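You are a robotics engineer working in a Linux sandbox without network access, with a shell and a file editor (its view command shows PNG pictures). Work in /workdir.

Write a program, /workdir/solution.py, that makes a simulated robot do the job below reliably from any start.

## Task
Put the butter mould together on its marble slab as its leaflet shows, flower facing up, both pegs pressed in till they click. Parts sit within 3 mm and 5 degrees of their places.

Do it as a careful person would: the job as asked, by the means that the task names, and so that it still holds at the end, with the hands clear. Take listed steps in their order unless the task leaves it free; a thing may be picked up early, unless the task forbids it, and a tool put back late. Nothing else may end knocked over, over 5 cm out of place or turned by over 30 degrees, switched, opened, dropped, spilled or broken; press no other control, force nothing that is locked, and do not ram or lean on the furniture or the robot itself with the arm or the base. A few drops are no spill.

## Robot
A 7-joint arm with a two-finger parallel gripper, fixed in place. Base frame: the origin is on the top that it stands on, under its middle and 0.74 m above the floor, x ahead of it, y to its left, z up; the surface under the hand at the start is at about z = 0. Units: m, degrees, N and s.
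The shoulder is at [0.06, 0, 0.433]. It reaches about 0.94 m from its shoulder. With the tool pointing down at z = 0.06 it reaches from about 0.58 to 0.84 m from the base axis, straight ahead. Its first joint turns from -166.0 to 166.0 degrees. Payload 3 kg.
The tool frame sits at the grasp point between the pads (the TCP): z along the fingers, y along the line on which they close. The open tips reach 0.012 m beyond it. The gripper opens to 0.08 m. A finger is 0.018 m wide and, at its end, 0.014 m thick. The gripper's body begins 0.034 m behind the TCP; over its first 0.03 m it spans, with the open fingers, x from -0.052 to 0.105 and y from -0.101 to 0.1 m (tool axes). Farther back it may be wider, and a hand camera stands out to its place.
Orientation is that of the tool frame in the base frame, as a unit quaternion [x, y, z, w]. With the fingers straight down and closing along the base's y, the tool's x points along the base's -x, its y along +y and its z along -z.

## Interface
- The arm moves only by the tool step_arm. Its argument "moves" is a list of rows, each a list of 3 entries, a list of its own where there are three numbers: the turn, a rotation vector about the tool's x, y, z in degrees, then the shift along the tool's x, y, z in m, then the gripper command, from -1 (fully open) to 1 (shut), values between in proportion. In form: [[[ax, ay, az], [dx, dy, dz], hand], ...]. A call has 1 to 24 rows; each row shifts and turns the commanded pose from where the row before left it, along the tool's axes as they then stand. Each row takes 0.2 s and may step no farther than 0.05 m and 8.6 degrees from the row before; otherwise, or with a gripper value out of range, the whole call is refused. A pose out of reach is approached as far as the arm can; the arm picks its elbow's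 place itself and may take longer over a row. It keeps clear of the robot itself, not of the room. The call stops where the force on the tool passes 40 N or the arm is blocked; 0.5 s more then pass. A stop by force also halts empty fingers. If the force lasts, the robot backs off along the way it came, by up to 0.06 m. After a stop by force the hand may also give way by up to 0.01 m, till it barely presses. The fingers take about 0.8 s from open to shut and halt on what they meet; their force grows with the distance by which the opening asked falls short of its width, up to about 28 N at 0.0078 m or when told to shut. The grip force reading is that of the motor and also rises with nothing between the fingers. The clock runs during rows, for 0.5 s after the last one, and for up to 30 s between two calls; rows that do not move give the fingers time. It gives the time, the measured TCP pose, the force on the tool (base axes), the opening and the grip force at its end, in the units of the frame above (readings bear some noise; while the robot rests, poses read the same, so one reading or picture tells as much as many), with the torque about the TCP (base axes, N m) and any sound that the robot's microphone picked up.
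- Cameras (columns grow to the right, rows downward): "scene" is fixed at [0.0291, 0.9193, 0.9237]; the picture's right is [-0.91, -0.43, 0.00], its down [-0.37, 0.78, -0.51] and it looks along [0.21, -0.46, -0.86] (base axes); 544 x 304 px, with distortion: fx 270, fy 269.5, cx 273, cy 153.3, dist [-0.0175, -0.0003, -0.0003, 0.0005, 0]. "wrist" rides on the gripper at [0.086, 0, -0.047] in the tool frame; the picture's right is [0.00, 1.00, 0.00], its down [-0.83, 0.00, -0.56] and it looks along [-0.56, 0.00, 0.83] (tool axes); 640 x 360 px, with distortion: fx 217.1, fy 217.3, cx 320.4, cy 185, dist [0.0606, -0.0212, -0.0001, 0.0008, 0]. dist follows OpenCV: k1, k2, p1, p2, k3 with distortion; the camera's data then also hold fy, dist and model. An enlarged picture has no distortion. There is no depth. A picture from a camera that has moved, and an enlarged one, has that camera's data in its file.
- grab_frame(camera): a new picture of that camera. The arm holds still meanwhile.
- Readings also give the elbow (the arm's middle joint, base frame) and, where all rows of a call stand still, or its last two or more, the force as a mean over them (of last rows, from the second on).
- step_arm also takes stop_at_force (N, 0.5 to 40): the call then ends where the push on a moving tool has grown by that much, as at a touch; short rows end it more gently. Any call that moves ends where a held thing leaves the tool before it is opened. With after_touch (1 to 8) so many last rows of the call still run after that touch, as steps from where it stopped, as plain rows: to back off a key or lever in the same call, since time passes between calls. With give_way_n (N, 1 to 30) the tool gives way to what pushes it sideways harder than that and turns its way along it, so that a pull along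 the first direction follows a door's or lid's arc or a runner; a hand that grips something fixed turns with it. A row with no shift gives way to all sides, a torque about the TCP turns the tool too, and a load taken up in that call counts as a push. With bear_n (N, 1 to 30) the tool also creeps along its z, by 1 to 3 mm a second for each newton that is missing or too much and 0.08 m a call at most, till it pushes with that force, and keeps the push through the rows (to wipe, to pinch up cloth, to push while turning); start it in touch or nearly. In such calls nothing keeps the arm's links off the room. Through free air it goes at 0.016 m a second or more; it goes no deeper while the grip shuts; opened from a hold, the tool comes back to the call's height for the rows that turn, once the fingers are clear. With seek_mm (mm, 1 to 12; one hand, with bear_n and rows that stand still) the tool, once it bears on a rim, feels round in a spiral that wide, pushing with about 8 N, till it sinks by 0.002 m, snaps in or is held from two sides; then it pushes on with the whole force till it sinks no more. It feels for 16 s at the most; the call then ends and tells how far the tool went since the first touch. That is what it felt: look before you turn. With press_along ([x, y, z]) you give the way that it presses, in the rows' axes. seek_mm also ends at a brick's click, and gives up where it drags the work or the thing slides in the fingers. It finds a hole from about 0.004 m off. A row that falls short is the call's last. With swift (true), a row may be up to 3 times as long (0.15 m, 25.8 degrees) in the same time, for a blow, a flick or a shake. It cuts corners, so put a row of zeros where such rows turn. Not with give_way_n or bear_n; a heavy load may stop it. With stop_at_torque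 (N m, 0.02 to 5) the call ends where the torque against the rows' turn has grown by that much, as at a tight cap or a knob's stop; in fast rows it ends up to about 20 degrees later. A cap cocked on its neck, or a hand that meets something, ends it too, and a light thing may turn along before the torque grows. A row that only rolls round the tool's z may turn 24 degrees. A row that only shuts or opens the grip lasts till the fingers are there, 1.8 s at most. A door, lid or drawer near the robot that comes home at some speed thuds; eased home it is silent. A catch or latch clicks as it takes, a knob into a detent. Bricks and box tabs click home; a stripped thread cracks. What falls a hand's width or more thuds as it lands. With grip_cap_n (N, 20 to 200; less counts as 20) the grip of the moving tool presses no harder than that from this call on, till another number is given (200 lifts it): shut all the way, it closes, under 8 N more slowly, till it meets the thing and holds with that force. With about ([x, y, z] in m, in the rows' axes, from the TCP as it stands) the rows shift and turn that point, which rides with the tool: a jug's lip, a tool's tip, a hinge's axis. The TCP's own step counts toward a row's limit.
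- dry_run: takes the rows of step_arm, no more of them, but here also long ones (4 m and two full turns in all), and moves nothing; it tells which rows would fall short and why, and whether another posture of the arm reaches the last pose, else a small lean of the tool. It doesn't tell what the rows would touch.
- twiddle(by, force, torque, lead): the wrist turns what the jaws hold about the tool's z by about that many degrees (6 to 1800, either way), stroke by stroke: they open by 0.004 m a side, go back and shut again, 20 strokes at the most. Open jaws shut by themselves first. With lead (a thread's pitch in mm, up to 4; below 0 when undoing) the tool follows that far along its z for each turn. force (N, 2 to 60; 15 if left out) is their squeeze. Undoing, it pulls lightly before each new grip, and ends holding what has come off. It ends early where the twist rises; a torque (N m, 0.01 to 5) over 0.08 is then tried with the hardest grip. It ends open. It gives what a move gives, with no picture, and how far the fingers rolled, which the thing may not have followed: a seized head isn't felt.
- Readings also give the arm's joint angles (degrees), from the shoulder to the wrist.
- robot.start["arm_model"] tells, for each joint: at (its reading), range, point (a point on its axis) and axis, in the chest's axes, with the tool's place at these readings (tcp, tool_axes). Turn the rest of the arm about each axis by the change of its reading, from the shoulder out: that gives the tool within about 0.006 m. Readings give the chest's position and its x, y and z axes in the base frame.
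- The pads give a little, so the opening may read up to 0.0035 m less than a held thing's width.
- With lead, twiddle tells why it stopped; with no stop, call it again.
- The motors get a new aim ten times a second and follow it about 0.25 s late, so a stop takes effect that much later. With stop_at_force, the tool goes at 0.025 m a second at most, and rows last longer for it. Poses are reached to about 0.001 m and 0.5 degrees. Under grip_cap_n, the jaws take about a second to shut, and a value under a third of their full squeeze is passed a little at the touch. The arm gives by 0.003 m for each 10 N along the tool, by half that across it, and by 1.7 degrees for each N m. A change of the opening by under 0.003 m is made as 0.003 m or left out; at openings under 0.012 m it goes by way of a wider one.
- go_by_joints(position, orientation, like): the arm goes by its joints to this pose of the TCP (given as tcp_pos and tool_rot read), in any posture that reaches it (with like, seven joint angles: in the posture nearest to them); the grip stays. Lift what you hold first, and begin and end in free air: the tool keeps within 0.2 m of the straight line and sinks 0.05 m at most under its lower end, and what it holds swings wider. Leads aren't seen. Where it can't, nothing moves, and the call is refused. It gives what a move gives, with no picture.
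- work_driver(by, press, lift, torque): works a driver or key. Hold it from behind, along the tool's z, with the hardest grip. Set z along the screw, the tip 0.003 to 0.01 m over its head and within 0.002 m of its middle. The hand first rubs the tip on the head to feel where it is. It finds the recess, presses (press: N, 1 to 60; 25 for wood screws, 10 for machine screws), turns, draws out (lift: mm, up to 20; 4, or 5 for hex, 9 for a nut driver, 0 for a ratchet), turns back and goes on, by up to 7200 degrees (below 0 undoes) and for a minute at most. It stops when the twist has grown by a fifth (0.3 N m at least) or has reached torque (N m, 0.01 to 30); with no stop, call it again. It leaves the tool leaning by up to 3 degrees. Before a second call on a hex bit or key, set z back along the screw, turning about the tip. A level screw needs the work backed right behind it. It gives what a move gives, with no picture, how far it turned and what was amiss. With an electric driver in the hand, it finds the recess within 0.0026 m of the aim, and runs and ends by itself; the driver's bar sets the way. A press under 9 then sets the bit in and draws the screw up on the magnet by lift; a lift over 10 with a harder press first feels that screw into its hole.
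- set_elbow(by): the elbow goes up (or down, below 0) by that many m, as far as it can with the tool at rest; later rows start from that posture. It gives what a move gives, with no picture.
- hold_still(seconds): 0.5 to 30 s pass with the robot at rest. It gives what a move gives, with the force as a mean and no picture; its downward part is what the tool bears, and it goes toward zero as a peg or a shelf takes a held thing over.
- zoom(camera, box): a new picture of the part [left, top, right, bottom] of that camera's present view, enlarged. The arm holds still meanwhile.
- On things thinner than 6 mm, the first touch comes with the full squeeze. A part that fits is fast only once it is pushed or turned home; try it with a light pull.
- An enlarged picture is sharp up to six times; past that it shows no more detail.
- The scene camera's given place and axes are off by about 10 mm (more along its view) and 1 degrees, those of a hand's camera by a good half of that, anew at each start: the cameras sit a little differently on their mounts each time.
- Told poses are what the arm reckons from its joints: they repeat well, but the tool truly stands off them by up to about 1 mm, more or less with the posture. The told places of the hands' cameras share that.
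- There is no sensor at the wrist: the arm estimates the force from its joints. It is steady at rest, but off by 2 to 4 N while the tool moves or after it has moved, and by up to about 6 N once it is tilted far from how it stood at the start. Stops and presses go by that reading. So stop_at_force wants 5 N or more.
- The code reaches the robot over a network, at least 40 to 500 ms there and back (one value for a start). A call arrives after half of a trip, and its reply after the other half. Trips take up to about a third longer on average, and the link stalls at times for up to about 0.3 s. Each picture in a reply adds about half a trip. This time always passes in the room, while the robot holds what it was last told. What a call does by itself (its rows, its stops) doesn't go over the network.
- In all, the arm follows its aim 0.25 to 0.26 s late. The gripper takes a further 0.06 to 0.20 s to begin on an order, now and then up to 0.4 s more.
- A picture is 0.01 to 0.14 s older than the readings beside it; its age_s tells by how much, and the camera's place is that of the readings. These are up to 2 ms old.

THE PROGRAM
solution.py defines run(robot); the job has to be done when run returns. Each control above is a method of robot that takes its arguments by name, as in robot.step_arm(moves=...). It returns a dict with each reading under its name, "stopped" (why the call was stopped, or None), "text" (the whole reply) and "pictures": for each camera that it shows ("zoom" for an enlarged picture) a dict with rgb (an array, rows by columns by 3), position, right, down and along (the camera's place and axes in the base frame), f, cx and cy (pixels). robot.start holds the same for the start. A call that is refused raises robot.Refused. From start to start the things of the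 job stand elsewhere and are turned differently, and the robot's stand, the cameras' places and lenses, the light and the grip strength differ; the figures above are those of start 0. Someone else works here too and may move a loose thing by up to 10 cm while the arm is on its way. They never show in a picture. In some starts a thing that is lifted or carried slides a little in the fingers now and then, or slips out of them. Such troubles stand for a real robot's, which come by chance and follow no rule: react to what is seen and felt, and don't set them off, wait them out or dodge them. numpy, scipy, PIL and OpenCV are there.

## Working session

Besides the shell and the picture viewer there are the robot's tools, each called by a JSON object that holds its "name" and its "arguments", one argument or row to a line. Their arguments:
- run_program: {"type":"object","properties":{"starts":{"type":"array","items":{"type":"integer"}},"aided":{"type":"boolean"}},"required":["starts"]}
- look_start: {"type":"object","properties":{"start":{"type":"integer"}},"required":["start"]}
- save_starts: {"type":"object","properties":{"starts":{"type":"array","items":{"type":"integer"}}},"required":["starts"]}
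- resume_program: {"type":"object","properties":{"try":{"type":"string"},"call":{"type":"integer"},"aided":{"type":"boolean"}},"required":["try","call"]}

Start 0 reads:
t: 0.0
tcp_pos: [0.5176, 0.2135, 0.316]
tool_rot: [0.001, 1.0, 0.0, 0.0]
force: [0.0, 0.0, 0.0]
torque: [0.0, 0.0, 0.0]
gripper_width: 0.0799
grip_force: 0.1
joint angles: [24.9, 2.0, 0.1, 134.7, 0.0, 43.3, 25.1]
elbow: [0.1449, 0.0399, 0.7461]
chest position: [0.0001, -0.0002, 0.433]
chest axes: [[1.0, -0.0004, 0.0], [0.0004, 1.0, 0.0], [0.0, 0.0, 1.0]]
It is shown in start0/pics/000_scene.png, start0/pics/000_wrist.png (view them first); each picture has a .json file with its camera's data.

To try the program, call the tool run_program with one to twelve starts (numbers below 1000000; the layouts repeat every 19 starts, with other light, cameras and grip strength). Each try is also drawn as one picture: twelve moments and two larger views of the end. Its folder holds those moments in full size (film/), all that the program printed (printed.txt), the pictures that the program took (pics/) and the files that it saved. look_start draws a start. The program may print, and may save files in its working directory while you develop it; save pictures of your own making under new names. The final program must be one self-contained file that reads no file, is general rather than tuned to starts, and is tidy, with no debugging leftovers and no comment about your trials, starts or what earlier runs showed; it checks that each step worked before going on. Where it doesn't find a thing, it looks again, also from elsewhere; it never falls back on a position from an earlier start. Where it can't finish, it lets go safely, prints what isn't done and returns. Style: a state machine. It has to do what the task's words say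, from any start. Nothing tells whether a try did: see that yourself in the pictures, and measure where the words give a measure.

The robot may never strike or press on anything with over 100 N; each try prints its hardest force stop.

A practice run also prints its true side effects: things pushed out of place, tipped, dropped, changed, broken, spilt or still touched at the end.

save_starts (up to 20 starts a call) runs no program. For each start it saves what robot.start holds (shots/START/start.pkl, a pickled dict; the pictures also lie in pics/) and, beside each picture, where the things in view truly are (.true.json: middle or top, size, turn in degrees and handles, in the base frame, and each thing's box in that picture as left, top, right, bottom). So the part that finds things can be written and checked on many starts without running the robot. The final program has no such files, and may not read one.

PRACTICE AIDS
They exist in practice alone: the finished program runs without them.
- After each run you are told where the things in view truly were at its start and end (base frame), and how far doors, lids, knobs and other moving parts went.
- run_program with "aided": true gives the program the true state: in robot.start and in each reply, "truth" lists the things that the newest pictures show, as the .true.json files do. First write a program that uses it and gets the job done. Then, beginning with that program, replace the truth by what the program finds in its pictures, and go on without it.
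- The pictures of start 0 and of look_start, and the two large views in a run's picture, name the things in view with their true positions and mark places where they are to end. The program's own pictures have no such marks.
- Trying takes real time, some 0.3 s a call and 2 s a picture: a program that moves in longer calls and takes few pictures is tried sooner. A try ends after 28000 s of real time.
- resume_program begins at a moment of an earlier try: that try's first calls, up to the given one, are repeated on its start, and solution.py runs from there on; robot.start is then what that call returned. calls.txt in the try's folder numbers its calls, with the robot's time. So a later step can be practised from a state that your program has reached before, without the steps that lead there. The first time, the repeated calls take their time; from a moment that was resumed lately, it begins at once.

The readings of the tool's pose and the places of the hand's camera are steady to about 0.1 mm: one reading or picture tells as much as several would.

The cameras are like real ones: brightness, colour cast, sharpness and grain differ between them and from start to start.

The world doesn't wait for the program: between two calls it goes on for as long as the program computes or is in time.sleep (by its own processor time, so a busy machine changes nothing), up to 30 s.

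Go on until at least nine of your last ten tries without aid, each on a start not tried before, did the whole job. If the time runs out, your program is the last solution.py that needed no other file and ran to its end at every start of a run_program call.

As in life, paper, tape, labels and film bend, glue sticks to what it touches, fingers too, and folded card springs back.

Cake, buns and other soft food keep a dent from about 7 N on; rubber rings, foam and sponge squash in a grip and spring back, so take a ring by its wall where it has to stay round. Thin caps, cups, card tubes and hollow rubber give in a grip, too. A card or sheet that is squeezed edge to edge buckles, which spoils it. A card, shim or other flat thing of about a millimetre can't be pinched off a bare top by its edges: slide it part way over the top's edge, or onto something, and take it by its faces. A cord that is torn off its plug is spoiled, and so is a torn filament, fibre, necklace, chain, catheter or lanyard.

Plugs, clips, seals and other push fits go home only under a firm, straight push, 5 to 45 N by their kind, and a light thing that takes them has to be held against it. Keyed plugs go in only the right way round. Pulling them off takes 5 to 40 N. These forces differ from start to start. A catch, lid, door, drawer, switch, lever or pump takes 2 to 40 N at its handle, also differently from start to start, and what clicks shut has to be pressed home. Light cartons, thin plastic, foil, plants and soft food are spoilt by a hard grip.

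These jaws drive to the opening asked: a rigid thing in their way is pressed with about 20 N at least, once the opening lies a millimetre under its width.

```bash
cd /workdir; ls -laR . | head -50; cat start0/pics/*.json
```

```text
.:
total 16
drwxr-xr-x  4 agent agent 4096 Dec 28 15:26 .
drwxr-xr-x 22 root  root  4096 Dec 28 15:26 ..
drwxr-xr-x  2 agent agent 4096 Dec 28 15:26 pics
drwxr-xr-x  3 agent agent 4096 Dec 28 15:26 start0

./pics:
total 8
drwxr-xr-x 2 agent agent 4096 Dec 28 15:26 .
drwxr-xr-x 4 agent agent 4096 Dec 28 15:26 ..

./start0:
total 12
drwxr-xr-x 3 agent agent 4096 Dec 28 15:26 .
drwxr-xr-x 4 agent agent 4096 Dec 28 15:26 ..
drwxr-xr-x 2 agent agent 4096 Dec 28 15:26 pics

./start0/pics:
total 636
drwxr-xr-x 2 agent agent   4096 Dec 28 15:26 .
drwxr-xr-x 3 agent agent   4096 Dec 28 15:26 ..
-rw-r--r-- 1 agent agent    276 Jan  1  1970 000_scene.json
-rw-r--r-- 1 agent agent 307491 Jan  1  1970 000_scene.png
-rw-r--r-- 1 agent agent    272 Jan  1  1970 000_wrist.json
-rw-r--r-- 1 agent agent 322773 Jan  1  1970 000_wrist.png
{"position": [0.0291, 0.9193, 0.9237], "right": [-0.905, -0.4254, 0.0], "down": [-0.3672, 0.7811, -0.505], "along": [0.2148, -0.457, -0.8631], "f": 270.0, "cx": 273.0, "cy": 153.3, "fy": 269.5, "dist": [-0.0175, -0.0003, -0.0003, 0.0005, 0], "model": "radial", "age_s": 0.112}{"position": [0.4321, 0.2127, 0.3635], "right": [0.0012, 1.0, 0.0008], "down": [0.827, -0.0014, 0.5623], "along": [0.5623, 0.0001, -0.827], "f": 217.1, "cx": 320.4, "cy": 185.0, "fy": 217.3, "dist": [0.0606, -0.0212, -0.0001, 0.0008, 0], "model": "radial", "age_s": 0.104}
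```

View /workdir/start0/pics/000_scene.png

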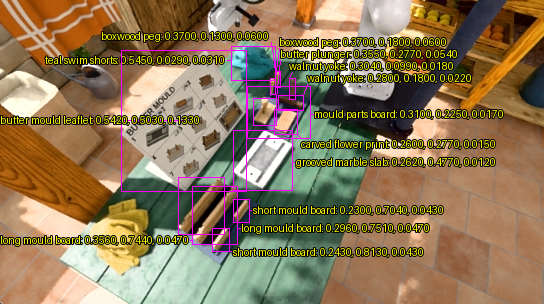

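View /workdir/start0/pics/000_wrist.png

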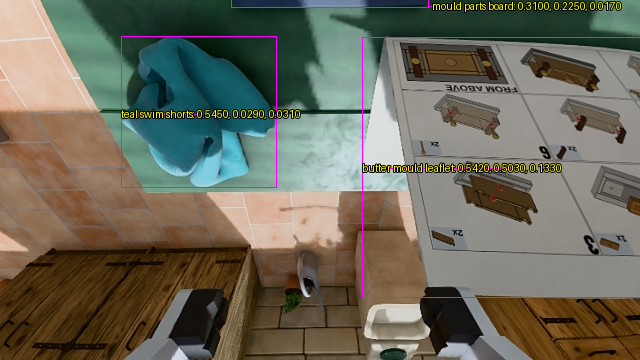

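{"name": "save_starts", "arguments": {
  "starts": [0,1,2,3,4,5,6,7,8,9,10,11,12,13,14,15,16,17,18]
}}

```text
shots/0: start.pkl, pics/000_scene.true.json, pics/000_wrist.true.json
shots/1: start.pkl, pics/000_scene.true.json, pics/000_wrist.true.json
shots/2: start.pkl, pics/000_scene.true.json, pics/000_wrist.true.json
shots/3: start.pkl, pics/000_scene.true.json, pics/000_wrist.true.json
shots/4: start.pkl, pics/000_scene.true.json, pics/000_wrist.true.json
shots/5: start.pkl, pics/000_scene.true.json, pics/000_wrist.true.json
shots/6: start.pkl, pics/000_scene.true.json, pics/000_wrist.true.json
shots/7: start.pkl, pics/000_scene.true.json, pics/000_wrist.true.json
shots/8: start.pkl, pics/000_scene.true.json, pics/000_wrist.true.json
shots/9: start.pkl, pics/000_scene.true.json, pics/000_wrist.true.json
shots/10: start.pkl, pics/000_scene.true.json, pics/000_wrist.true.json
shots/11: start.pkl, pics/000_scene.true.json, pics/000_wrist.true.json
shots/12: start.pkl, pics/000_scene.true.json, pics/000_wrist.true.json
shots/13: start.pkl, pics/000_scene.true.json, pics/000_wrist.true.json
shots/14: start.pkl, pics/000_scene.true.json, pics/000_wrist.true.json
shots/15: start.pkl, pics/000_scene.true.json, pics/000_wrist.true.json
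shots/16: start.pkl, pics/000_scene.true.json, pics/000_wrist.true.json
shots/17: start.pkl, pics/000_scene.true.json, pics/000_wrist.true.json
shots/18: start.pkl, pics/000_scene.true.json, pics/000_wrist.true.json
```

```bash
cd /workdir; ls -R shots | head -30; cat shots/0/pics/*.true.json; nproc; free -g; python3 -V; pip list 2>/dev/null
```

```text
shots:
0
1
10
11
12
13
14
15
16
17
18
2
3
4
5
6
7
8
9

shots/0:
pics
start.pkl

shots/0/pics:
000_scene.json
000_scene.png
000_scene.true.json
000_wrist.json
{"time_s": 0.0, "things": [{"name": "grooved marble slab", "centre": [0.262, 0.477, 0.012], "size": [0.22, 0.13, 0.024], "yaw": -96.0, "tilt": 0, "foot_top_z": [0.0, 0.024], "box": [233, 130, 292, 190]}, {"name": "long mould board", "centre": [0.296, 0.751, 0.047], "size": [0.2, 0.012, 0.078], "yaw": -97.0, "tilt": 0, "foot_top_z": [0.008, 0.086], "box": [192, 186, 237, 244]}, {"name": "short mould board", "centre": [0.243, 0.813, 0.043], "size": [0.063, 0.01, 0.07], "yaw": -97.0, "tilt": 0, "foot_top_z": [0.008, 0.078], "box": [212, 228, 229, 251]}, {"name": "walnut yoke", "centre": [0.28, 0.18, 0.022], "size": [0.018, 0.108, 0.028], "yaw": -90.0, "tilt": 0, "foot_top_z": [0.008, 0.036], "box": [278, 95, 303, 110]}, {"name": "long mould board", "centre": [0.356, 0.744, 0.047], "size": [0.2, 0.012, 0.078], "yaw": 83.0, "tilt": 0, "foot_top_z": [0.008, 0.086], "box": [178, 177, 224, 234]}, {"name": "short mould board", "centre": [0.23, 0.704, 0.043], "size": [0.063, 0.01, 0.07], "yaw": -97.0, "tilt": 0, "foot_top_z": [0.008, 0.078], "box": [233, 199, 249, 222]}, {"name": "walnut yoke", "centre": [0.304, 0.099, 0.018], "size": [0.018, 0.108, 0.028], "yaw": -160.0, "tilt": 5, "foot_top_z": [0.0, 0.037], "box": [289, 78, 295, 99]}, {"name": "carved flower print", "centre":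 [0.26, 0.277, 0.015], "size": [0.108, 0.054, 0.014], "yaw": -90.0, "tilt": 0, "foot_top_z": [0.008, 0.022], "box": [274, 109, 297, 134]}, {"name": "butter plunger", "centre": [0.355, 0.277, 0.054], "size": [0.108, 0.054, 0.092], "yaw": -90.0, "tilt": 0, "foot_top_z": [0.008, 0.1], "box": [253, 98, 276, 125]}, {"name": "boxwood peg", "centre": [0.37, 0.18, 0.06], "size": [0.021, 0.021, 0.105], "yaw": 180.0, "tilt": 0, "foot_top_z": [0.008, 0.113], "box": [270, 78, 275, 94]}, {"name": "boxwood peg", "centre": [0.37, 0.13, 0.06], "size": [0.021, 0.021, 0.105], "yaw": 180.0, "tilt": 0, "foot_top_z": [0.008, 0.113], "box": [275, 71, 280, 87]}, {"name": "teal swim shorts", "centre": [0.545, 0.029, 0.031], "corners": [[0.602, -0.063, 0.008], [0.656, 0.019, 0.008], [0.534, 0.143, 0.022], [0.444, -0.009, 0.006]], "top_z": 0.106, "own_corners": [[0.502, 0.061, 0.001], [0.532, -0.051, 0.001], [0.578, -0.013, 0.004], [0.599, 0.022, 0.001]], "lies_open": 0.24, "neck": [0.655, 0.006, 0.02], "box": [231, 46, 275, 80]}, {"name": "butter mould leaflet", "centre": [0.542, 0.503, 0.133], "size": [0.42, 0.193, 0.265], "yaw": -93.0, "tilt": 0, "foot_top_z": [0.0, 0.265], "box": [121, 50, 246, 191]}, {"name": "mould parts board", "centre": [0.31, 0.225, 0.017], "size": [0.23, 0.19, 0.033], "yaw": -90.0, "tilt": 0, "foot_top_z": [0.0, 0.033], "box": [247, 86, 310, 138]}]}{"time_s": 0.0, "things": [{"name": "grooved marble slab", "centre": [0.262, 0.477, 0.012], "size": [0.22, 0.13, 0.024], "yaw": -96.0, "tilt": 0, "foot_top_z": [0.0, 0.024]}, {"name": "long mould board", "centre": [0.296, 0.751, 0.047], "size": [0.2, 0.012, 0.078], "yaw": -97.0, "tilt": 0, "foot_top_z": [0.008, 0.086]}, {"name": "short mould board", "centre": [0.243, 0.813, 0.043], "size": [0.063, 0.01, 0.07], "yaw": -97.0, "tilt":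 0, "foot_top_z": [0.008, 0.078]}, {"name": "walnut yoke", "centre": [0.28, 0.18, 0.022], "size": [0.018, 0.108, 0.028], "yaw": -90.0, "tilt": 0, "foot_top_z": [0.008, 0.036]}, {"name": "long mould board", "centre": [0.356, 0.744, 0.047], "size": [0.2, 0.012, 0.078], "yaw": 83.0, "tilt": 0, "foot_top_z": [0.008, 0.086]}, {"name": "short mould board", "centre": [0.23, 0.704, 0.043], "size": [0.063, 0.01, 0.07], "yaw": -97.0, "tilt": 0, "foot_top_z": [0.008, 0.078]}, {"name": "walnut yoke", "centre": [0.304, 0.099, 0.018], "size": [0.018, 0.108, 0.028], "yaw": -160.0, "tilt": 5, "foot_top_z": [0.0, 0.037]}, {"name": "carved flower print", "centre": [0.26, 0.277, 0.015], "size": [0.108, 0.054, 0.014], "yaw": -90.0, "tilt": 0, "foot_top_z": [0.008, 0.022]}, {"name": "butter plunger", "centre": [0.355, 0.277, 0.054], "size": [0.108, 0.054, 0.092], "yaw": -90.0, "tilt": 0, "foot_top_z": [0.008, 0.1]}, {"name": "boxwood peg", "centre": [0.37, 0.18, 0.06], "size": [0.021, 0.021, 0.105], "yaw": 180.0, "tilt": 0, "foot_top_z": [0.008, 0.113]}, {"name": "boxwood peg", "centre": [0.37, 0.13, 0.06], "size": [0.021, 0.021, 0.105], "yaw": 180.0, "tilt": 0, "foot_top_z": [0.008, 0.113]}, {"name": "teal swim shorts", "centre": [0.545, 0.029, 0.031], "corners": [[0.602, -0.063, 0.008], [0.656, 0.019, 0.008], [0.534, 0.143, 0.022], [0.444, -0.009, 0.006]], "top_z": 0.106, "own_corners": [[0.502, 0.061, 0.001], [0.532, -0.051, 0.001], [0.578, -0.013, 0.004], [0.599, 0.022, 0.001]], "lies_open": 0.24, "neck": [0.655, 0.006, 0.02], "box": [121, 36, 276, 187]}, {"name": "butter mould leaflet", "centre": [0.542, 0.503, 0.133], "size": [0.42, 0.193, 0.265], "yaw": -93.0, "tilt": 0, "foot_top_z": [0.0, 0.265], "box": [362, 37, 662, 297]}, {"name": "mould parts board", "centre": [0.31, 0.225, 0.017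], "size": [0.23, 0.19, 0.033], "yaw": -90.0, "tilt": 0, "foot_top_z": [0.0, 0.033], "box": [231, -11, 428, 7]}]}2
               total        used        free      shared  buff/cache   available
Mem:               3           0           3           0           0           3
Swap:              0           0           0
Python 3.13.15
```

```bash
cd /workdir; cat > show_true.py <<'E'
import json,sys,pickle
for s in range(19):
    d=json.load(open(f'shots/{s}/pics/000_scene.true.json'))
    st=pickle.load(open(f'shots/{s}/start.pkl','rb'))
    print('== start',s,st['tcp_pos'],st['tool_rot'], 'scene',st['pictures']['scene']['position'])
    for t in d['things']:
        print('   ',t['name'],t.get('centre'),t.get('size'),t.get('yaw'),t.get('tilt'),t.get('foot_top_z'))
E
python3 show_true.py; python3 -c "
import pickle
st=pickle.load(open('shots/0/start.pkl','rb'))
for k,v in st.items():
    if k=='pictures':
        for c,p in v.items(): print(c,{a:(b if a!='rgb' else b.shape) for a,b in p.items()})
    else: print(k,v)
import cv2,scipy,numpy;print(cv2.__version__,scipy.__version__,numpy.__version__)
"
```

```text
== start 0 [0.5176, 0.2135, 0.316] [0.001, 1.0, 0.0, 0.0] scene [0.0291 0.9193 0.9237]
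    grooved marble slab [0.262, 0.477, 0.012] [0.22, 0.13, 0.024] -96.0 0 [0.0, 0.024]
    long mould board [0.296, 0.751, 0.047] [0.2, 0.012, 0.078] -97.0 0 [0.008, 0.086]
    short mould board [0.243, 0.813, 0.043] [0.063, 0.01, 0.07] -97.0 0 [0.008, 0.078]
    walnut yoke [0.28, 0.18, 0.022] [0.018, 0.108, 0.028] -90.0 0 [0.008, 0.036]
    long mould board [0.356, 0.744, 0.047] [0.2, 0.012, 0.078] 83.0 0 [0.008, 0.086]
    short mould board [0.23, 0.704, 0.043] [0.063, 0.01, 0.07] -97.0 0 [0.008, 0.078]
    walnut yoke [0.304, 0.099, 0.018] [0.018, 0.108, 0.028] -160.0 5 [0.0, 0.037]
    carved flower print [0.26, 0.277, 0.015] [0.108, 0.054, 0.014] -90.0 0 [0.008, 0.022]
    butter plunger [0.355, 0.277, 0.054] [0.108, 0.054, 0.092] -90.0 0 [0.008, 0.1]
    boxwood peg [0.37, 0.18, 0.06] [0.021, 0.021, 0.105] 180.0 0 [0.008, 0.113]
    boxwood peg [0.37, 0.13, 0.06] [0.021, 0.021, 0.105] 180.0 0 [0.008, 0.113]
    teal swim shorts [0.545, 0.029, 0.031] None None None None
    butter mould leaflet [0.542, 0.503, 0.133] [0.42, 0.193, 0.265] -93.0 0 [0.0, 0.265]
    mould parts board [0.31, 0.225, 0.017] [0.23, 0.19, 0.033] -90.0 0 [0.0, 0.033]
== start 1 [0.2191, 0.3483, 0.3314] [0.0, 1.0, 0.0, 0.0] scene [-0.0129  0.9215  0.4411]
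    grooved marble slab [0.253, 0.133, 0.012] [0.22, 0.13, 0.024] -87.0 0 [0.0, 0.024]
    long mould board [0.242, 0.396, 0.047] [0.2, 0.012, 0.078] -92.0 0 [0.008, 0.086]
    short mould board [0.184, 0.453, 0.043] [0.063, 0.01, 0.07] -92.0 0 [0.008, 0.078]
    walnut yoke [0.219, -0.163, 0.022] [0.018, 0.108, 0.028] -90.0 0 [0.008, 0.036]
    long mould board [0.302, 0.395, 0.047] [0.2, 0.012, 0.078] 88.0 0 [0.008, 0.086]
    short mould board [0.181, 0.343, 0.043] [0.063, 0.01, 0.07] -92.0 0 [0.008, 0.078]
    walnut yoke [0.219, -0.213, 0.022] [0.018, 0.108, 0.028] -90.0 0 [0.008, 0.036]
    carved flower print [0.199, -0.066, 0.015] [0.108, 0.054, 0.014] -90.0 0 [0.008, 0.022]
    butter plunger [0.294, -0.066, 0.054] [0.108, 0.054, 0.092] -90.0 0 [0.008, 0.1]
    boxwood peg [0.309, -0.163, 0.06] [0.021, 0.021, 0.105] -180.0 0 [0.008, 0.113]
    boxwood peg [0.309, -0.213, 0.06] [0.021, 0.021, 0.105] -180.0 0 [0.008, 0.113]
    mould board rack [0.242, 0.396, 0.009] [0.23, 0.19, 0.018] -92.0 0 [0.0, 0.018]
    butter mould leaflet [0.486, 0.121, 0.133] [0.42, 0.193, 0.265] -89.0 0 [0.0, 0.265]
== start 2 [0.508, 0.1296, 0.3197] [0.0, 1.0, 0.0, 0.0] scene [-0.0654  0.5205  1.0247]
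    grooved marble slab [0.31, 0.48, 0.012] [0.22, 0.13, 0.024] -90.0 0 [0.0, 0.024]
    long mould board [0.296, 0.753, 0.047] [0.2, 0.012, 0.078] -95.0 0 [0.008, 0.086]
    short mould board [0.241, 0.813, 0.043] [0.063, 0.01, 0.07] -95.0 0 [0.008, 0.078]
    walnut yoke [0.27, 0.18, 0.022] [0.018, 0.108, 0.028] -88.0 0 [0.008, 0.036]
    long mould board [0.356, 0.748, 0.047] [0.2, 0.012, 0.078] 85.0 0 [0.008, 0.086]
    short mould board [0.232, 0.703, 0.043] [0.063, 0.01, 0.07] -95.0 0 [0.008, 0.078]
    walnut yoke [0.271, 0.13, 0.022] [0.018, 0.108, 0.028] -88.0 0 [0.008, 0.036]
    carved flower print [0.247, 0.277, 0.015] [0.108, 0.054, 0.014] -88.0 0 [0.008, 0.022]
    butter plunger [0.342, 0.28, 0.054] [0.108, 0.054, 0.092] -88.0 0 [0.008, 0.1]
    boxwood peg [0.36, 0.183, 0.06] [0.021, 0.021, 0.105] -178.0 0 [0.008, 0.113]
    boxwood peg [0.361, 0.133, 0.06] [0.021, 0.021, 0.105] -178.0 0 [0.008, 0.113]
    teal swim shorts [0.545, 0.03, 0.031] None None None None
    mould parts board [0.298, 0.226, 0.017] [0.23, 0.19, 0.033] -88.0 0 [0.0, 0.033]
    butter mould leaflet [0.536, 0.474, 0.133] [0.42, 0.193, 0.265] -91.0 0 [0.0, 0.265]
== start 3 [0.3916, -0.2868, 0.2646] [0.0, 1.0, 0.0, 0.0] scene [0.4293 0.5568 0.7911]
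    grooved marble slab [0.325, -0.078, 0.012] [0.22, 0.13, 0.024] -128.0 0 [0.0, 0.024]
    long mould board [0.54, 0.101, 0.047] [0.2, 0.012, 0.078] -134.0 0 [0.008, 0.086]
    short mould board [0.536, 0.183, 0.043] [0.063, 0.01, 0.07] -134.0 0 [0.008, 0.078]
    walnut yoke [0.113, -0.283, 0.022] [0.018, 0.108, 0.028] -135.0 0 [0.008, 0.036]
    long mould board [0.583, 0.059, 0.047] [0.2, 0.012, 0.078] 46.0 0 [0.008, 0.086]
    short mould board [0.459, 0.104, 0.043] [0.063, 0.01, 0.07] -134.0 0 [0.008, 0.078]
    walnut yoke [0.078, -0.318, 0.022] [0.018, 0.108, 0.028] -135.0 0 [0.008, 0.036]
    carved flower print [0.168, -0.2, 0.015] [0.108, 0.054, 0.014] -135.0 0 [0.008, 0.022]
    butter plunger [0.235, -0.267, 0.054] [0.108, 0.054, 0.092] -135.0 0 [0.008, 0.1]
    boxwood peg [0.177, -0.346, 0.06] [0.021, 0.021, 0.105] 135.0 0 [0.008, 0.113]
    boxwood peg [0.141, -0.382, 0.06] [0.021, 0.021, 0.105] 135.0 0 [0.008, 0.113]
    butter mould leaflet [0.49, -0.269, 0.133] [0.42, 0.193, 0.265] -138.0 0 [0.0, 0.265]
    mould parts board [0.166, -0.272, 0.017] [0.23, 0.19, 0.033] -135.0 0 [0.0, 0.033]
    teal swim shorts [0.194, -0.577, 0.031] None None None None
== start 4 [0.4354, 0.1236, 0.2885] [0.0, 1.0, 0.0, 0.0] scene [-0.346  -0.3666  0.6187]
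    grooved marble slab [0.365, -0.059, 0.012] [0.22, 0.13, 0.024] 146.0 0 [0.0, 0.024]
    long mould board [0.527, 0.088, 0.047] [0.2, 0.012, 0.078] -135.0 0 [0.008, 0.086]
    short mould board [0.523, 0.17, 0.043] [0.063, 0.01, 0.07] -135.0 0 [0.008, 0.078]
    walnut yoke [0.113, -0.272, 0.022] [0.018, 0.108, 0.028] -132.0 0 [0.008, 0.036]
    long mould board [0.569, 0.046, 0.047] [0.2, 0.012, 0.078] 45.0 0 [0.008, 0.086]
    short mould board [0.445, 0.092, 0.043] [0.063, 0.01, 0.07] -135.0 0 [0.008, 0.078]
    walnut yoke [0.08, -0.309, 0.022] [0.018, 0.108, 0.028] -132.0 0 [0.008, 0.036]
    carved flower print [0.163, -0.187, 0.015] [0.108, 0.054, 0.014] -132.0 0 [0.008, 0.022]
    butter plunger [0.234, -0.25, 0.054] [0.108, 0.054, 0.092] -132.0 0 [0.008, 0.1]
    boxwood peg [0.18, -0.332, 0.06] [0.021, 0.021, 0.105] 138.0 0 [0.008, 0.113]
    boxwood peg [0.147, -0.37, 0.06] [0.021, 0.021, 0.105] 138.0 0 [0.008, 0.113]
    mould board rack [0.527, 0.088, 0.009] [0.23, 0.19, 0.018] -135.0 0 [0.0, 0.018]
    butter mould leaflet [0.542, -0.225, 0.133] [0.42, 0.193, 0.265] -136.0 0 [0.0, 0.265]
== start 5 [0.4846, 0.021, 0.2714] [0.0, 1.0, 0.0, -0.001] scene [-0.0214  0.3948  0.9668]
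    grooved marble slab [0.292, 0.175, 0.012] [0.22, 0.13, 0.024] -87.0 0 [0.0, 0.024]
    long mould board [0.298, 0.442, 0.047] [0.2, 0.012, 0.078] -90.0 0 [0.008, 0.086]
    short mould board [0.238, 0.497, 0.043] [0.063, 0.01, 0.07] -90.0 0 [0.008, 0.078]
    walnut yoke [0.28, -0.12, 0.022] [0.018, 0.108, 0.028] -90.0 0 [0.008, 0.036]
    long mould board [0.358, 0.442, 0.047] [0.2, 0.012, 0.078] 90.0 0 [0.008, 0.086]
    short mould board [0.238, 0.387, 0.043] [0.063, 0.01, 0.07] -90.0 0 [0.008, 0.078]
    walnut yoke [0.28, -0.17, 0.022] [0.018, 0.108, 0.028] -90.0 0 [0.008, 0.036]
    carved flower print [0.26, -0.023, 0.015] [0.108, 0.054, 0.014] -90.0 0 [0.008, 0.022]
    butter plunger [0.355, -0.023, 0.054] [0.108, 0.054, 0.092] -90.0 0 [0.008, 0.1]
    boxwood peg [0.37, -0.12, 0.06] [0.021, 0.021, 0.105] 180.0 0 [0.008, 0.113]
    boxwood peg [0.37, -0.17, 0.06] [0.021, 0.021, 0.105] 180.0 0 [0.008, 0.113]
    butter mould leaflet [0.544, 0.162, 0.133] [0.42, 0.193, 0.265] -91.0 0 [0.0, 0.265]
    mould parts board [0.31, -0.075, 0.017] [0.23, 0.19, 0.033] -90.0 0 [0.0, 0.033]
    teal swim shorts [0.545, -0.271, 0.031] None None None None
== start 6 [0.4598, 0.1395, 0.3083] [0.0, 1.0, 0.0, 0.0] scene [-0.2221  0.6376  1.2952]
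    grooved marble slab [0.31, 0.48, 0.012] [0.22, 0.13, 0.024] -90.0 0 [0.0, 0.024]
    long mould board [0.31, 0.738, 0.047] [0.2, 0.012, 0.078] -90.0 0 [0.008, 0.086]
    short mould board [0.25, 0.793, 0.043] [0.063, 0.01, 0.07] -90.0 0 [0.008, 0.078]
    walnut yoke [0.28, 0.18, 0.022] [0.018, 0.108, 0.028] -90.0 0 [0.008, 0.036]
    long mould board [0.37, 0.737, 0.047] [0.2, 0.012, 0.078] 90.0 0 [0.008, 0.086]
    short mould board [0.249, 0.683, 0.043] [0.063, 0.01, 0.07] -90.0 0 [0.008, 0.078]
    walnut yoke [0.28, 0.13, 0.022] [0.018, 0.108, 0.028] -90.0 0 [0.008, 0.036]
    carved flower print [0.26, 0.277, 0.015] [0.108, 0.054, 0.014] -90.0 0 [0.008, 0.022]
    butter plunger [0.355, 0.277, 0.054] [0.108, 0.054, 0.092] -90.0 0 [0.008, 0.1]
    boxwood peg [0.37, 0.18, 0.06] [0.021, 0.021, 0.105] 180.0 0 [0.008, 0.113]
    boxwood peg [0.37, 0.13, 0.06] [0.021, 0.021, 0.105] 180.0 0 [0.008, 0.113]
    teal swim shorts [0.545, 0.029, 0.031] None None None None
    mould parts board [0.31, 0.225, 0.017] [0.23, 0.19, 0.033] -90.0 0 [0.0, 0.033]
    butter mould leaflet [0.538, 0.496, 0.133] [0.42, 0.193, 0.265] -85.0 0 [0.0, 0.265]
== start 7 [0.4856, 0.2781, 0.3036] [0.0, 1.0, 0.0, 0.0] scene [-0.0101  0.3844  0.9851]
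    grooved marble slab [0.329, 0.185, 0.012] [0.22, 0.13, 0.024] 90.0 0 [0.0, 0.024]
    long mould board [0.3, 0.461, 0.047] [0.2, 0.012, 0.078] -93.0 0 [0.008, 0.086]
    short mould board [0.243, 0.519, 0.043] [0.063, 0.01, 0.07] -93.0 0 [0.008, 0.078]
    walnut yoke [0.28, -0.12, 0.022] [0.018, 0.108, 0.028] -90.0 0 [0.008, 0.036]
    long mould board [0.36, 0.458, 0.047] [0.2, 0.012, 0.078] 87.0 0 [0.008, 0.086]
    short mould board [0.237, 0.409, 0.043] [0.063, 0.01, 0.07] -93.0 0 [0.008, 0.078]
    walnut yoke [0.28, -0.17, 0.022] [0.018, 0.108, 0.028] -90.0 0 [0.008, 0.036]
    carved flower print [0.26, -0.023, 0.015] [0.108, 0.054, 0.014] -90.0 0 [0.008, 0.022]
    butter plunger [0.399, -0.033, 0.054] [0.108, 0.054, 0.092] 92.0 0 [0.008, 0.1]
    boxwood peg [0.37, -0.12, 0.06] [0.021, 0.021, 0.105] 180.0 0 [0.008, 0.113]
    boxwood peg [0.37, -0.17, 0.06] [0.021, 0.021, 0.105] 180.0 0 [0.008, 0.113]
    butter mould leaflet [0.54, 0.18, 0.133] [0.42, 0.193, 0.265] -90.0 0 [0.0, 0.265]
    mould board rack [0.3, 0.461, 0.009] [0.23, 0.19, 0.018] -93.0 0 [0.0, 0.018]
== start 8 [0.1106, 0.5287, 0.3201] [-0.001, 1.0, 0.0, 0.0] scene [-0.2801  1.5464  1.1604]
    grooved marble slab [0.287, 0.385, 0.012] [0.22, 0.13, 0.024] -86.0 0 [0.0, 0.024]
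    long mould board [0.283, 0.65, 0.047] [0.2, 0.012, 0.078] -93.0 0 [0.008, 0.086]
    short mould board [0.225, 0.708, 0.043] [0.063, 0.01, 0.07] -93.0 0 [0.008, 0.078]
    walnut yoke [0.28, 0.08, 0.022] [0.018, 0.108, 0.028] -90.0 0 [0.008, 0.036]
    long mould board [0.343, 0.647, 0.047] [0.2, 0.012, 0.078] 87.0 0 [0.008, 0.086]
    short mould board [0.22, 0.598, 0.043] [0.063, 0.01, 0.07] -93.0 0 [0.008, 0.078]
    walnut yoke [0.28, 0.03, 0.022] [0.018, 0.108, 0.028] -90.0 0 [0.008, 0.036]
    carved flower print [0.26, 0.177, 0.015] [0.108, 0.054, 0.014] -90.0 0 [0.008, 0.022]
    butter plunger [0.367, 0.199, 0.054] [0.108, 0.054, 0.092] 25.0 0 [0.008, 0.1]
    boxwood peg [0.37, 0.08, 0.06] [0.021, 0.021, 0.105] -180.0 0 [0.008, 0.113]
    boxwood peg [0.37, 0.03, 0.06] [0.021, 0.021, 0.105] -180.0 0 [0.008, 0.113]
    mould board rack [0.283, 0.65, 0.009] [0.23, 0.19, 0.018] -93.0 0 [0.0, 0.018]
== start 9 [0.5487, 0.111, 0.2568] [0.0, 1.0, 0.0, 0.0] scene [0.2316 0.5507 0.7944]
    grooved marble slab [0.303, -0.123, 0.012] [0.22, 0.13, 0.024] 38.0 0 [0.0, 0.024]
    long mould board [0.495, 0.082, 0.047] [0.2, 0.012, 0.078] -130.0 0 [0.008, 0.086]
    short mould board [0.485, 0.162, 0.043] [0.063, 0.01, 0.07] -130.0 0 [0.008, 0.078]
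    walnut yoke [0.078, -0.318, 0.022] [0.018, 0.108, 0.028] -135.0 0 [0.008, 0.036]
    long mould board [0.541, 0.043, 0.047] [0.2, 0.012, 0.078] 50.0 0 [0.008, 0.086]
    short mould board [0.414, 0.078, 0.043] [0.063, 0.01, 0.07] -130.0 0 [0.008, 0.078]
    walnut yoke [0.042, -0.354, 0.022] [0.018, 0.108, 0.028] -135.0 0 [0.008, 0.036]
    carved flower print [0.132, -0.235, 0.015] [0.108, 0.054, 0.014] -135.0 0 [0.008, 0.022]
    butter plunger [0.232, -0.322, 0.054] [0.108, 0.054, 0.092] 45.0 0 [0.008, 0.1]
    boxwood peg [0.141, -0.382, 0.06] [0.021, 0.021, 0.105] 135.0 0 [0.008, 0.113]
    boxwood peg [0.106, -0.417, 0.06] [0.021, 0.021, 0.105] 135.0 0 [0.008, 0.113]
    mould board rack [0.495, 0.082, 0.009] [0.23, 0.19, 0.018] -130.0 0 [0.0, 0.018]
    yellow t-shirt [0.804, 0.029, 0.032] None None None None
    butter mould leaflet [0.474, -0.29, 0.133] [0.42, 0.193, 0.265] -135.0 0 [0.0, 0.265]
== start 10 [0.4704, 0.1211, 0.3303] [0.0, 1.0, 0.0, 0.001] scene [0.3421 1.0021 0.856 ]
    grooved marble slab [0.365, -0.05, 0.012] [0.22, 0.13, 0.024] -138.0 0 [0.0, 0.024]
    long mould board [0.558, 0.15, 0.047] [0.2, 0.012, 0.078] -138.0 0 [0.008, 0.086]
    short mould board [0.559, 0.231, 0.043] [0.063, 0.01, 0.07] -138.0 0 [0.008, 0.078]
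    walnut yoke [0.148, -0.247, 0.022] [0.018, 0.108, 0.028] -135.0 0 [0.008, 0.036]
    long mould board [0.598, 0.105, 0.047] [0.2, 0.012, 0.078] 42.0 0 [0.008, 0.086]
    short mould board [0.477, 0.158, 0.043] [0.063, 0.01, 0.07] -138.0 0 [0.008, 0.078]
    walnut yoke [0.113, -0.283, 0.022] [0.018, 0.108, 0.028] -135.0 0 [0.008, 0.036]
    carved flower print [0.203, -0.165, 0.015] [0.108, 0.054, 0.014] -135.0 0 [0.008, 0.022]
    butter plunger [0.27, -0.232, 0.054] [0.108, 0.054, 0.092] -135.0 0 [0.008, 0.1]
    boxwood peg [0.212, -0.311, 0.06] [0.021, 0.021, 0.105] 135.0 0 [0.008, 0.113]
    boxwood peg [0.177, -0.346, 0.06] [0.021, 0.021, 0.105] 135.0 0 [0.008, 0.113]
    mould board rack [0.558, 0.15, 0.009] [0.23, 0.19, 0.018] -138.0 0 [0.0, 0.018]
    butter mould leaflet [0.548, -0.214, 0.133] [0.42, 0.193, 0.265] -135.0 0 [0.0, 0.265]
== start 11 [0.373, 0.3014, 0.2814] [-0.001, 1.0, 0.0, 0.0] scene [-0.1655  0.9543  0.6738]
    grooved marble slab [0.302, 0.376, 0.012] [0.22, 0.13, 0.024] -86.0 0 [0.0, 0.024]
    long mould board [0.29, 0.637, 0.047] [0.2, 0.012, 0.078] -100.0 0 [0.008, 0.086]
    short mould board [0.24, 0.701, 0.043] [0.063, 0.01, 0.07] -100.0 0 [0.008, 0.078]
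    walnut yoke [0.28, 0.08, 0.022] [0.018, 0.108, 0.028] -90.0 0 [0.008, 0.036]
    long mould board [0.349, 0.627, 0.047] [0.2, 0.012, 0.078] 80.0 0 [0.008, 0.086]
    short mould board [0.222, 0.592, 0.043] [0.063, 0.01, 0.07] -100.0 0 [0.008, 0.078]
    walnut yoke [0.28, 0.03, 0.022] [0.018, 0.108, 0.028] -90.0 0 [0.008, 0.036]
    carved flower print [0.26, 0.177, 0.015] [0.108, 0.054, 0.014] -90.0 0 [0.008, 0.022]
    butter plunger [0.355, 0.177, 0.054] [0.108, 0.054, 0.092] -90.0 0 [0.008, 0.1]
    boxwood peg [0.37, 0.08, 0.06] [0.021, 0.021, 0.105] -180.0 0 [0.008, 0.113]
    boxwood peg [0.37, 0.03, 0.06] [0.021, 0.021, 0.105] -180.0 0 [0.008, 0.113]
    butter mould leaflet [0.54, 0.364, 0.133] [0.42, 0.193, 0.265] -86.0 0 [0.0, 0.265]
    mould parts board [0.31, 0.125, 0.017] [0.23, 0.19, 0.033] -90.0 0 [0.0, 0.033]
    mould board rack [0.29, 0.637, 0.009] [0.23, 0.19, 0.018] -100.0 0 [0.0, 0.018]
== start 12 [0.4756, -0.0411, 0.3374] [0.0, 1.0, 0.0, 0.0] scene [0.0015 0.3871 0.9782]
    grooved marble slab [0.311, 0.179, 0.012] [0.22, 0.13, 0.024] -85.0 0 [0.0, 0.024]
    long mould board [0.312, 0.437, 0.047] [0.2, 0.012, 0.078] -89.0 0 [0.008, 0.086]
    short mould board [0.251, 0.491, 0.043] [0.063, 0.01, 0.07] -89.0 0 [0.008, 0.078]
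    walnut yoke [0.28, -0.12, 0.022] [0.018, 0.108, 0.028] -90.0 0 [0.008, 0.036]
    long mould board [0.372, 0.437, 0.047] [0.2, 0.012, 0.078] 91.0 0 [0.008, 0.086]
    short mould board [0.253, 0.381, 0.043] [0.063, 0.01, 0.07] -89.0 0 [0.008, 0.078]
    walnut yoke [0.28, -0.17, 0.022] [0.018, 0.108, 0.028] -90.0 0 [0.008, 0.036]
    carved flower print [0.26, -0.023, 0.015] [0.108, 0.054, 0.014] -90.0 0 [0.008, 0.022]
    butter plunger [0.399, -0.028, 0.054] [0.108, 0.054, 0.092] -85.0 0 [0.008, 0.1]
    boxwood peg [0.37, -0.12, 0.06] [0.021, 0.021, 0.105] 180.0 0 [0.008, 0.113]
    boxwood peg [0.37, -0.17, 0.06] [0.021, 0.021, 0.105] 180.0 0 [0.008, 0.113]
    mould parts board [0.31, -0.075, 0.017] [0.23, 0.19, 0.033] -90.0 0 [0.0, 0.033]
    teal swim shorts [0.545, -0.271, 0.031] None None None None
    butter mould leaflet [0.537, 0.275, 0.133] [0.42, 0.193, 0.265] -89.0 0 [0.0, 0.265]
== start 13 [0.3988, -0.2763, 0.2731] [0.0, 1.0, 0.0, 0.0] scene [0.2654 0.2223 0.995 ]
    grooved marble slab [0.314, -0.124, 0.012] [0.22, 0.13, 0.024] -137.0 0 [0.0, 0.024]
    long mould board [0.491, 0.053, 0.047] [0.2, 0.012, 0.078] -135.0 0 [0.008, 0.086]
    short mould board [0.488, 0.134, 0.043] [0.063, 0.01, 0.07] -135.0 0 [0.008, 0.078]
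    walnut yoke [0.078, -0.318, 0.022] [0.018, 0.108, 0.028] -135.0 0 [0.008, 0.036]
    long mould board [0.534, 0.011, 0.047] [0.2, 0.012, 0.078] 45.0 0 [0.008, 0.086]
    short mould board [0.41, 0.057, 0.043] [0.063, 0.01, 0.07] -135.0 0 [0.008, 0.078]
    walnut yoke [0.031, -0.381, 0.018] [0.018, 0.108, 0.028] -22.0 5 [0.0, 0.037]
    carved flower print [0.132, -0.235, 0.015] [0.108, 0.054, 0.014] -135.0 0 [0.008, 0.022]
    butter plunger [0.199, -0.303, 0.054] [0.108, 0.054, 0.092] -135.0 0 [0.008, 0.1]
    boxwood peg [0.141, -0.382, 0.06] [0.021, 0.021, 0.105] 135.0 0 [0.008, 0.113]
    boxwood peg [0.106, -0.417, 0.06] [0.021, 0.021, 0.105] 135.0 0 [0.008, 0.113]
    butter mould leaflet [0.42, -0.34, 0.133] [0.42, 0.193, 0.265] -137.0 0 [0.0, 0.265]
    mould parts board [0.131, -0.308, 0.017] [0.23, 0.19, 0.033] -135.0 0 [0.0, 0.033]
    mould board rack [0.491, 0.053, 0.009] [0.23, 0.19, 0.018] -135.0 0 [0.0, 0.018]
== start 14 [0.1812, 0.4503, 0.2724] [0.0, 1.0, 0.0, 0.001] scene [-0.1164  0.9653  0.5236]
    grooved marble slab [0.28, 0.303, 0.012] [0.22, 0.13, 0.024] -5.0 0 [0.0, 0.024]
    long mould board [0.308, 0.536, 0.047] [0.2, 0.012, 0.078] -95.0 0 [0.008, 0.086]
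    short mould board [0.253, 0.596, 0.043] [0.063, 0.01, 0.07] -95.0 0 [0.008, 0.078]
    walnut yoke [0.289, -0.019, 0.022] [0.018, 0.108, 0.028] -83.0 0 [0.008, 0.036]
    long mould board [0.368, 0.53, 0.047] [0.2, 0.012, 0.078] 85.0 0 [0.008, 0.086]
    short mould board [0.243, 0.486, 0.043] [0.063, 0.01, 0.07] -95.0 0 [0.008, 0.078]
    walnut yoke [0.295, -0.068, 0.022] [0.018, 0.108, 0.028] -83.0 0 [0.008, 0.036]
    carved flower print [0.257, 0.075, 0.015] [0.108, 0.054, 0.014] -83.0 0 [0.008, 0.022]
    butter plunger [0.364, 0.143, 0.054] [0.108, 0.054, 0.092] -81.0 0 [0.008, 0.1]
    boxwood peg [0.379, -0.008, 0.06] [0.021, 0.021, 0.105] -173.0 0 [0.008, 0.113]
    boxwood peg [0.385, -0.057, 0.06] [0.021, 0.021, 0.105] -173.0 0 [0.008, 0.113]
    mould board rack [0.308, 0.536, 0.009] [0.23, 0.19, 0.018] -95.0 0 [0.0, 0.018]
    butter mould leaflet [0.54, 0.28, 0.133] [0.42, 0.193, 0.265] -90.0 0 [0.0, 0.265]
== start 15 [0.2444, -0.3529, 0.2894] [0.0, 1.0, 0.0, 0.0] scene [0.5743 0.7303 1.0361]
    grooved marble slab [0.293, -0.131, 0.012] [0.22, 0.13, 0.024] 133.0 0 [0.0, 0.024]
    long mould board [0.502, 0.085, 0.047] [0.2, 0.012, 0.078] -145.0 0 [0.008, 0.086]
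    short mould board [0.512, 0.166, 0.043] [0.063, 0.01, 0.07] -145.0 0 [0.008, 0.078]
    walnut yoke [0.078, -0.318, 0.022] [0.018, 0.108, 0.028] -135.0 0 [0.008, 0.036]
    long mould board [0.536, 0.036, 0.047] [0.2, 0.012, 0.078] 35.0 0 [0.008, 0.086]
    short mould board [0.422, 0.103, 0.043] [0.063, 0.01, 0.07] -145.0 0 [0.008, 0.078]
    walnut yoke [0.042, -0.354, 0.022] [0.018, 0.108, 0.028] -135.0 0 [0.008, 0.036]
    carved flower print [0.132, -0.235, 0.015] [0.108, 0.054, 0.014] -135.0 0 [0.008, 0.022]
    butter plunger [0.24, -0.278, 0.054] [0.108, 0.054, 0.092] 163.0 0 [0.008, 0.1]
    boxwood peg [0.141, -0.382, 0.06] [0.021, 0.021, 0.105] 135.0 0 [0.008, 0.113]
    boxwood peg [0.106, -0.417, 0.06] [0.021, 0.021, 0.105] 135.0 0 [0.008, 0.113]
    mould parts board [0.131, -0.308, 0.017] [0.23, 0.19, 0.033] -135.0 0 [0.0, 0.033]
    butter mould leaflet [0.474, -0.29, 0.133] [0.42, 0.193, 0.265] -135.0 0 [0.0, 0.265]
    teal swim shorts [0.159, -0.612, 0.031] None None None None
== start 16 [0.1711, -0.4321, 0.2552] [0.0, 1.0, 0.001, 0.0] scene [0.453  0.4075 0.8847]
    grooved marble slab [0.346, -0.086, 0.012] [0.22, 0.13, 0.024] -135.0 0 [0.0, 0.024]
    long mould board [0.521, 0.09, 0.047] [0.2, 0.012, 0.078] -139.0 0 [0.008, 0.086]
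    short mould board [0.523, 0.171, 0.043] [0.063, 0.01, 0.07] -139.0 0 [0.008, 0.078]
    walnut yoke [0.113, -0.283, 0.022] [0.018, 0.108, 0.028] -135.0 0 [0.008, 0.036]
    long mould board [0.561, 0.045, 0.047] [0.2, 0.012, 0.078] 41.0 0 [0.008, 0.086]
    short mould board [0.44, 0.099, 0.043] [0.063, 0.01, 0.07] -139.0 0 [0.008, 0.078]
    walnut yoke [0.074, -0.351, 0.018] [0.018, 0.108, 0.028] -86.0 5 [0.0, 0.037]
    carved flower print [0.168, -0.2, 0.015] [0.108, 0.054, 0.014] -135.0 0 [0.008, 0.022]
    butter plunger [0.252, -0.267, 0.054] [0.108, 0.054, 0.092] 32.0 0 [0.008, 0.1]
    boxwood peg [0.177, -0.346, 0.06] [0.021, 0.021, 0.105] 135.0 0 [0.008, 0.113]
    boxwood peg [0.141, -0.382, 0.06] [0.021, 0.021, 0.105] 135.0 0 [0.008, 0.113]
    teal swim shorts [0.194, -0.577, 0.031] None None None None
    mould parts board [0.166, -0.272, 0.017] [0.23, 0.19, 0.033] -135.0 0 [0.0, 0.033]
    butter mould leaflet [0.522, -0.249, 0.133] [0.42, 0.193, 0.265] -131.0 0 [0.0, 0.265]
== start 17 [0.3913, 0.3001, 0.2969] [0.0, 1.0, 0.0, 0.0] scene [-0.0418  0.55    0.9811]
    grooved marble slab [0.31, 0.48, 0.012] [0.22, 0.13, 0.024] -90.0 0 [0.0, 0.024]
    long mould board [0.296, 0.735, 0.047] [0.2, 0.012, 0.078] -97.0 0 [0.008, 0.086]
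    short mould board [0.243, 0.797, 0.043] [0.063, 0.01, 0.07] -97.0 0 [0.008, 0.078]
    walnut yoke [0.28, 0.18, 0.022] [0.018, 0.108, 0.028] -90.0 0 [0.008, 0.036]
    long mould board [0.356, 0.728, 0.047] [0.2, 0.012, 0.078] 83.0 0 [0.008, 0.086]
    short mould board [0.23, 0.688, 0.043] [0.063, 0.01, 0.07] -97.0 0 [0.008, 0.078]
    walnut yoke [0.28, 0.13, 0.022] [0.018, 0.108, 0.028] -90.0 0 [0.008, 0.036]
    carved flower print [0.26, 0.277, 0.015] [0.108, 0.054, 0.014] -90.0 0 [0.008, 0.022]
    butter plunger [0.358, 0.251, 0.054] [0.108, 0.054, 0.092] 180.0 0 [0.008, 0.1]
    boxwood peg [0.37, 0.18, 0.06] [0.021, 0.021, 0.105] 180.0 0 [0.008, 0.113]
    boxwood peg [0.37, 0.13, 0.06] [0.021, 0.021, 0.105] 180.0 0 [0.008, 0.113]
    mould parts board [0.31, 0.225, 0.017] [0.23, 0.19, 0.033] -90.0 0 [0.0, 0.033]
    butter mould leaflet [0.538, 0.492, 0.133] [0.42, 0.193, 0.265] -89.0 0 [0.0, 0.265]
    teal swim shorts [0.545, 0.029, 0.031] None None None None
== start 18 [0.2977, -0.3845, 0.2548] [0.0, 1.0, -0.001, 0.0] scene [0.555  0.5798 0.686 ]
    grooved marble slab [0.279, -0.048, 0.012] [0.22, 0.13, 0.024] 124.0 0 [0.0, 0.024]
    long mould board [0.45, 0.102, 0.047] [0.2, 0.012, 0.078] -128.0 0 [0.008, 0.086]
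    short mould board [0.437, 0.182, 0.043] [0.063, 0.01, 0.07] -128.0 0 [0.008, 0.078]
    walnut yoke [0.045, -0.269, 0.022] [0.018, 0.108, 0.028] -138.0 0 [0.008, 0.036]
    long mould board [0.498, 0.065, 0.047] [0.2, 0.012, 0.078] 52.0 0 [0.008, 0.086]
    short mould board [0.369, 0.095, 0.043] [0.063, 0.01, 0.07] -128.0 0 [0.008, 0.078]
    walnut yoke [0.001, -0.31, 0.022] [0.018, 0.108, 0.028] 45.0 0 [0.008, 0.036]
    carved flower print [0.105, -0.19, 0.015] [0.108, 0.054, 0.014] -138.0 0 [0.008, 0.022]
    butter plunger [0.185, -0.27, 0.054] [0.108, 0.054, 0.092] -127.0 0 [0.008, 0.1]
    boxwood peg [0.105, -0.337, 0.06] [0.021, 0.021, 0.105] 132.0 0 [0.008, 0.113]
    boxwood peg [0.068, -0.37, 0.06] [0.021, 0.021, 0.105] 132.0 0 [0.008, 0.113]
    butter mould leaflet [0.417, -0.278, 0.133] [0.42, 0.193, 0.265] -136.0 0 [0.0, 0.265]
    mould parts board [0.099, -0.262, 0.017] [0.23, 0.19, 0.033] -138.0 0 [0.0, 0.033]
    teal swim shorts [0.124, -0.577, 0.031] None None None None
stopped None
text t: 0.0
tcp_pos: [0.5176, 0.2135, 0.316]
tool_rot: [0.001, 1.0, 0.0, 0.0]
force: [0.0, 0.0, 0.0]
torque: [0.0, 0.0, 0.0]
gripper_width: 0.0799
grip_force: 0.1
joint angles: [24.9, 2.0, 0.1, 134.7, 0.0, 43.3, 25.1]
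elbow: [0.1449, 0.0399, 0.7461]
chest position: [0.0001, -0.0002, 0.433]
chest axes: [[1.0, -0.0004, 0.0], [0.0004, 1.0, 0.0], [0.0, 0.0, 1.0]]
t 0.0
tcp_pos [0.5176, 0.2135, 0.316]
tool_rot [0.001, 1.0, 0.0, 0.0]
force [0.0, 0.0, 0.0]
torque [0.0, 0.0, 0.0]
gripper_width 0.0799
grip_force 0.1
joint angles [24.9, 2.0, 0.1, 134.7, 0.0, 43.3, 25.1]
elbow [0.1449, 0.0399, 0.7461]
chest position [0.0001, -0.0002, 0.433]
chest axes [[1.0, -0.0004, 0.0], [0.0004, 1.0, 0.0], [0.0, 0.0, 1.0]]
scene {'position': array([0.0291, 0.9193, 0.9237]), 'right': array([-0.905 , -0.4254,  0.    ]), 'down': array([-0.3672,  0.7811, -0.505 ]), 'along': array([ 0.2148, -0.457 , -0.8631]), 'f': 270.0, 'cx': 273.0, 'cy': 153.3, 'fy': 269.5, 'dist': array([-0.0175, -0.0003, -0.0003,  0.0005,  0.    ]), 'model': 'radial', 'age_s': 0.112, 'rgb': (304, 544, 3)}
wrist {'position': array([0.4321, 0.2127, 0.3635]), 'right': array([1.2e-03, 1.0e+00, 8.0e-04]), 'down': array([ 0.827 , -0.0014,  0.5623]), 'along': array([ 5.623e-01,  1.000e-04, -8.270e-01]), 'f': 217.1, 'cx': 320.4, 'cy': 185.0, 'fy': 217.3, 'dist': array([ 0.0606, -0.0212, -0.0001,  0.0008,  0.    ]), 'model': 'radial', 'age_s': 0.104, 'rgb': (360, 640, 3)}
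arm_model {'at': [24.89, 2.03, 0.13, 134.7, 0.0, 43.29, 25.06], 'range': [[-164.0, 164.0], [-99.0, 99.0], [-164.0, 164.0], [6.0, 174.0], [-164.0, 164.0], [-33.0, 179.0], [-209.0, 119.0]], 'point': [[0.06, 0.0, 0.0], [0.06, 0.0, 0.0], [0.0701, 0.0047, 0.3158], [0.1448, 0.0396, 0.3129], [0.4378, 0.1764, 0.0899], [0.4378, 0.1764, 0.0899], [0.5175, 0.2136, -0.0171]], 'axis': [[0.0, 0.0, 1.0], [-0.4209, 0.9071, 0.0], [0.0321, 0.0149, 0.9994], [-0.423, 0.9061, 0.0001], [0.6212, 0.29, -0.728], [-0.4231, 0.9061, 0.0], [-0.0002, -0.0001, -1.0]], 'slides': [False, False, False, False, False, False, False], 'tcp': [0.5175, 0.2136, -0.1171], 'tool_axes': [[-1.0, 0.0005, 0.0002], [0.0005, 1.0, -0.0001], [-0.0002, -0.0001, -1.0]]}
4.12.0 1.16.1 2.3.5
```

```bash
cd /workdir; python3 -c "
from PIL import Image
for k,cam in enumerate(['scene','wrist']):
  for part in range(2):
    ims=[Image.open(f'shots/{s}/pics/000_{cam}.png') for s in range(part*10,min(19,part*10+10))]
    w,h=ims[0].size
    M=Image.new('RGB',(w*3,h*4))
    for i,im in enumerate(ims): M.paste(im,((i%3)*w,(i//3)*h))
    M.save(f'/tmp/m_{cam}{part}.png')
"
```

```text
(no output)
```

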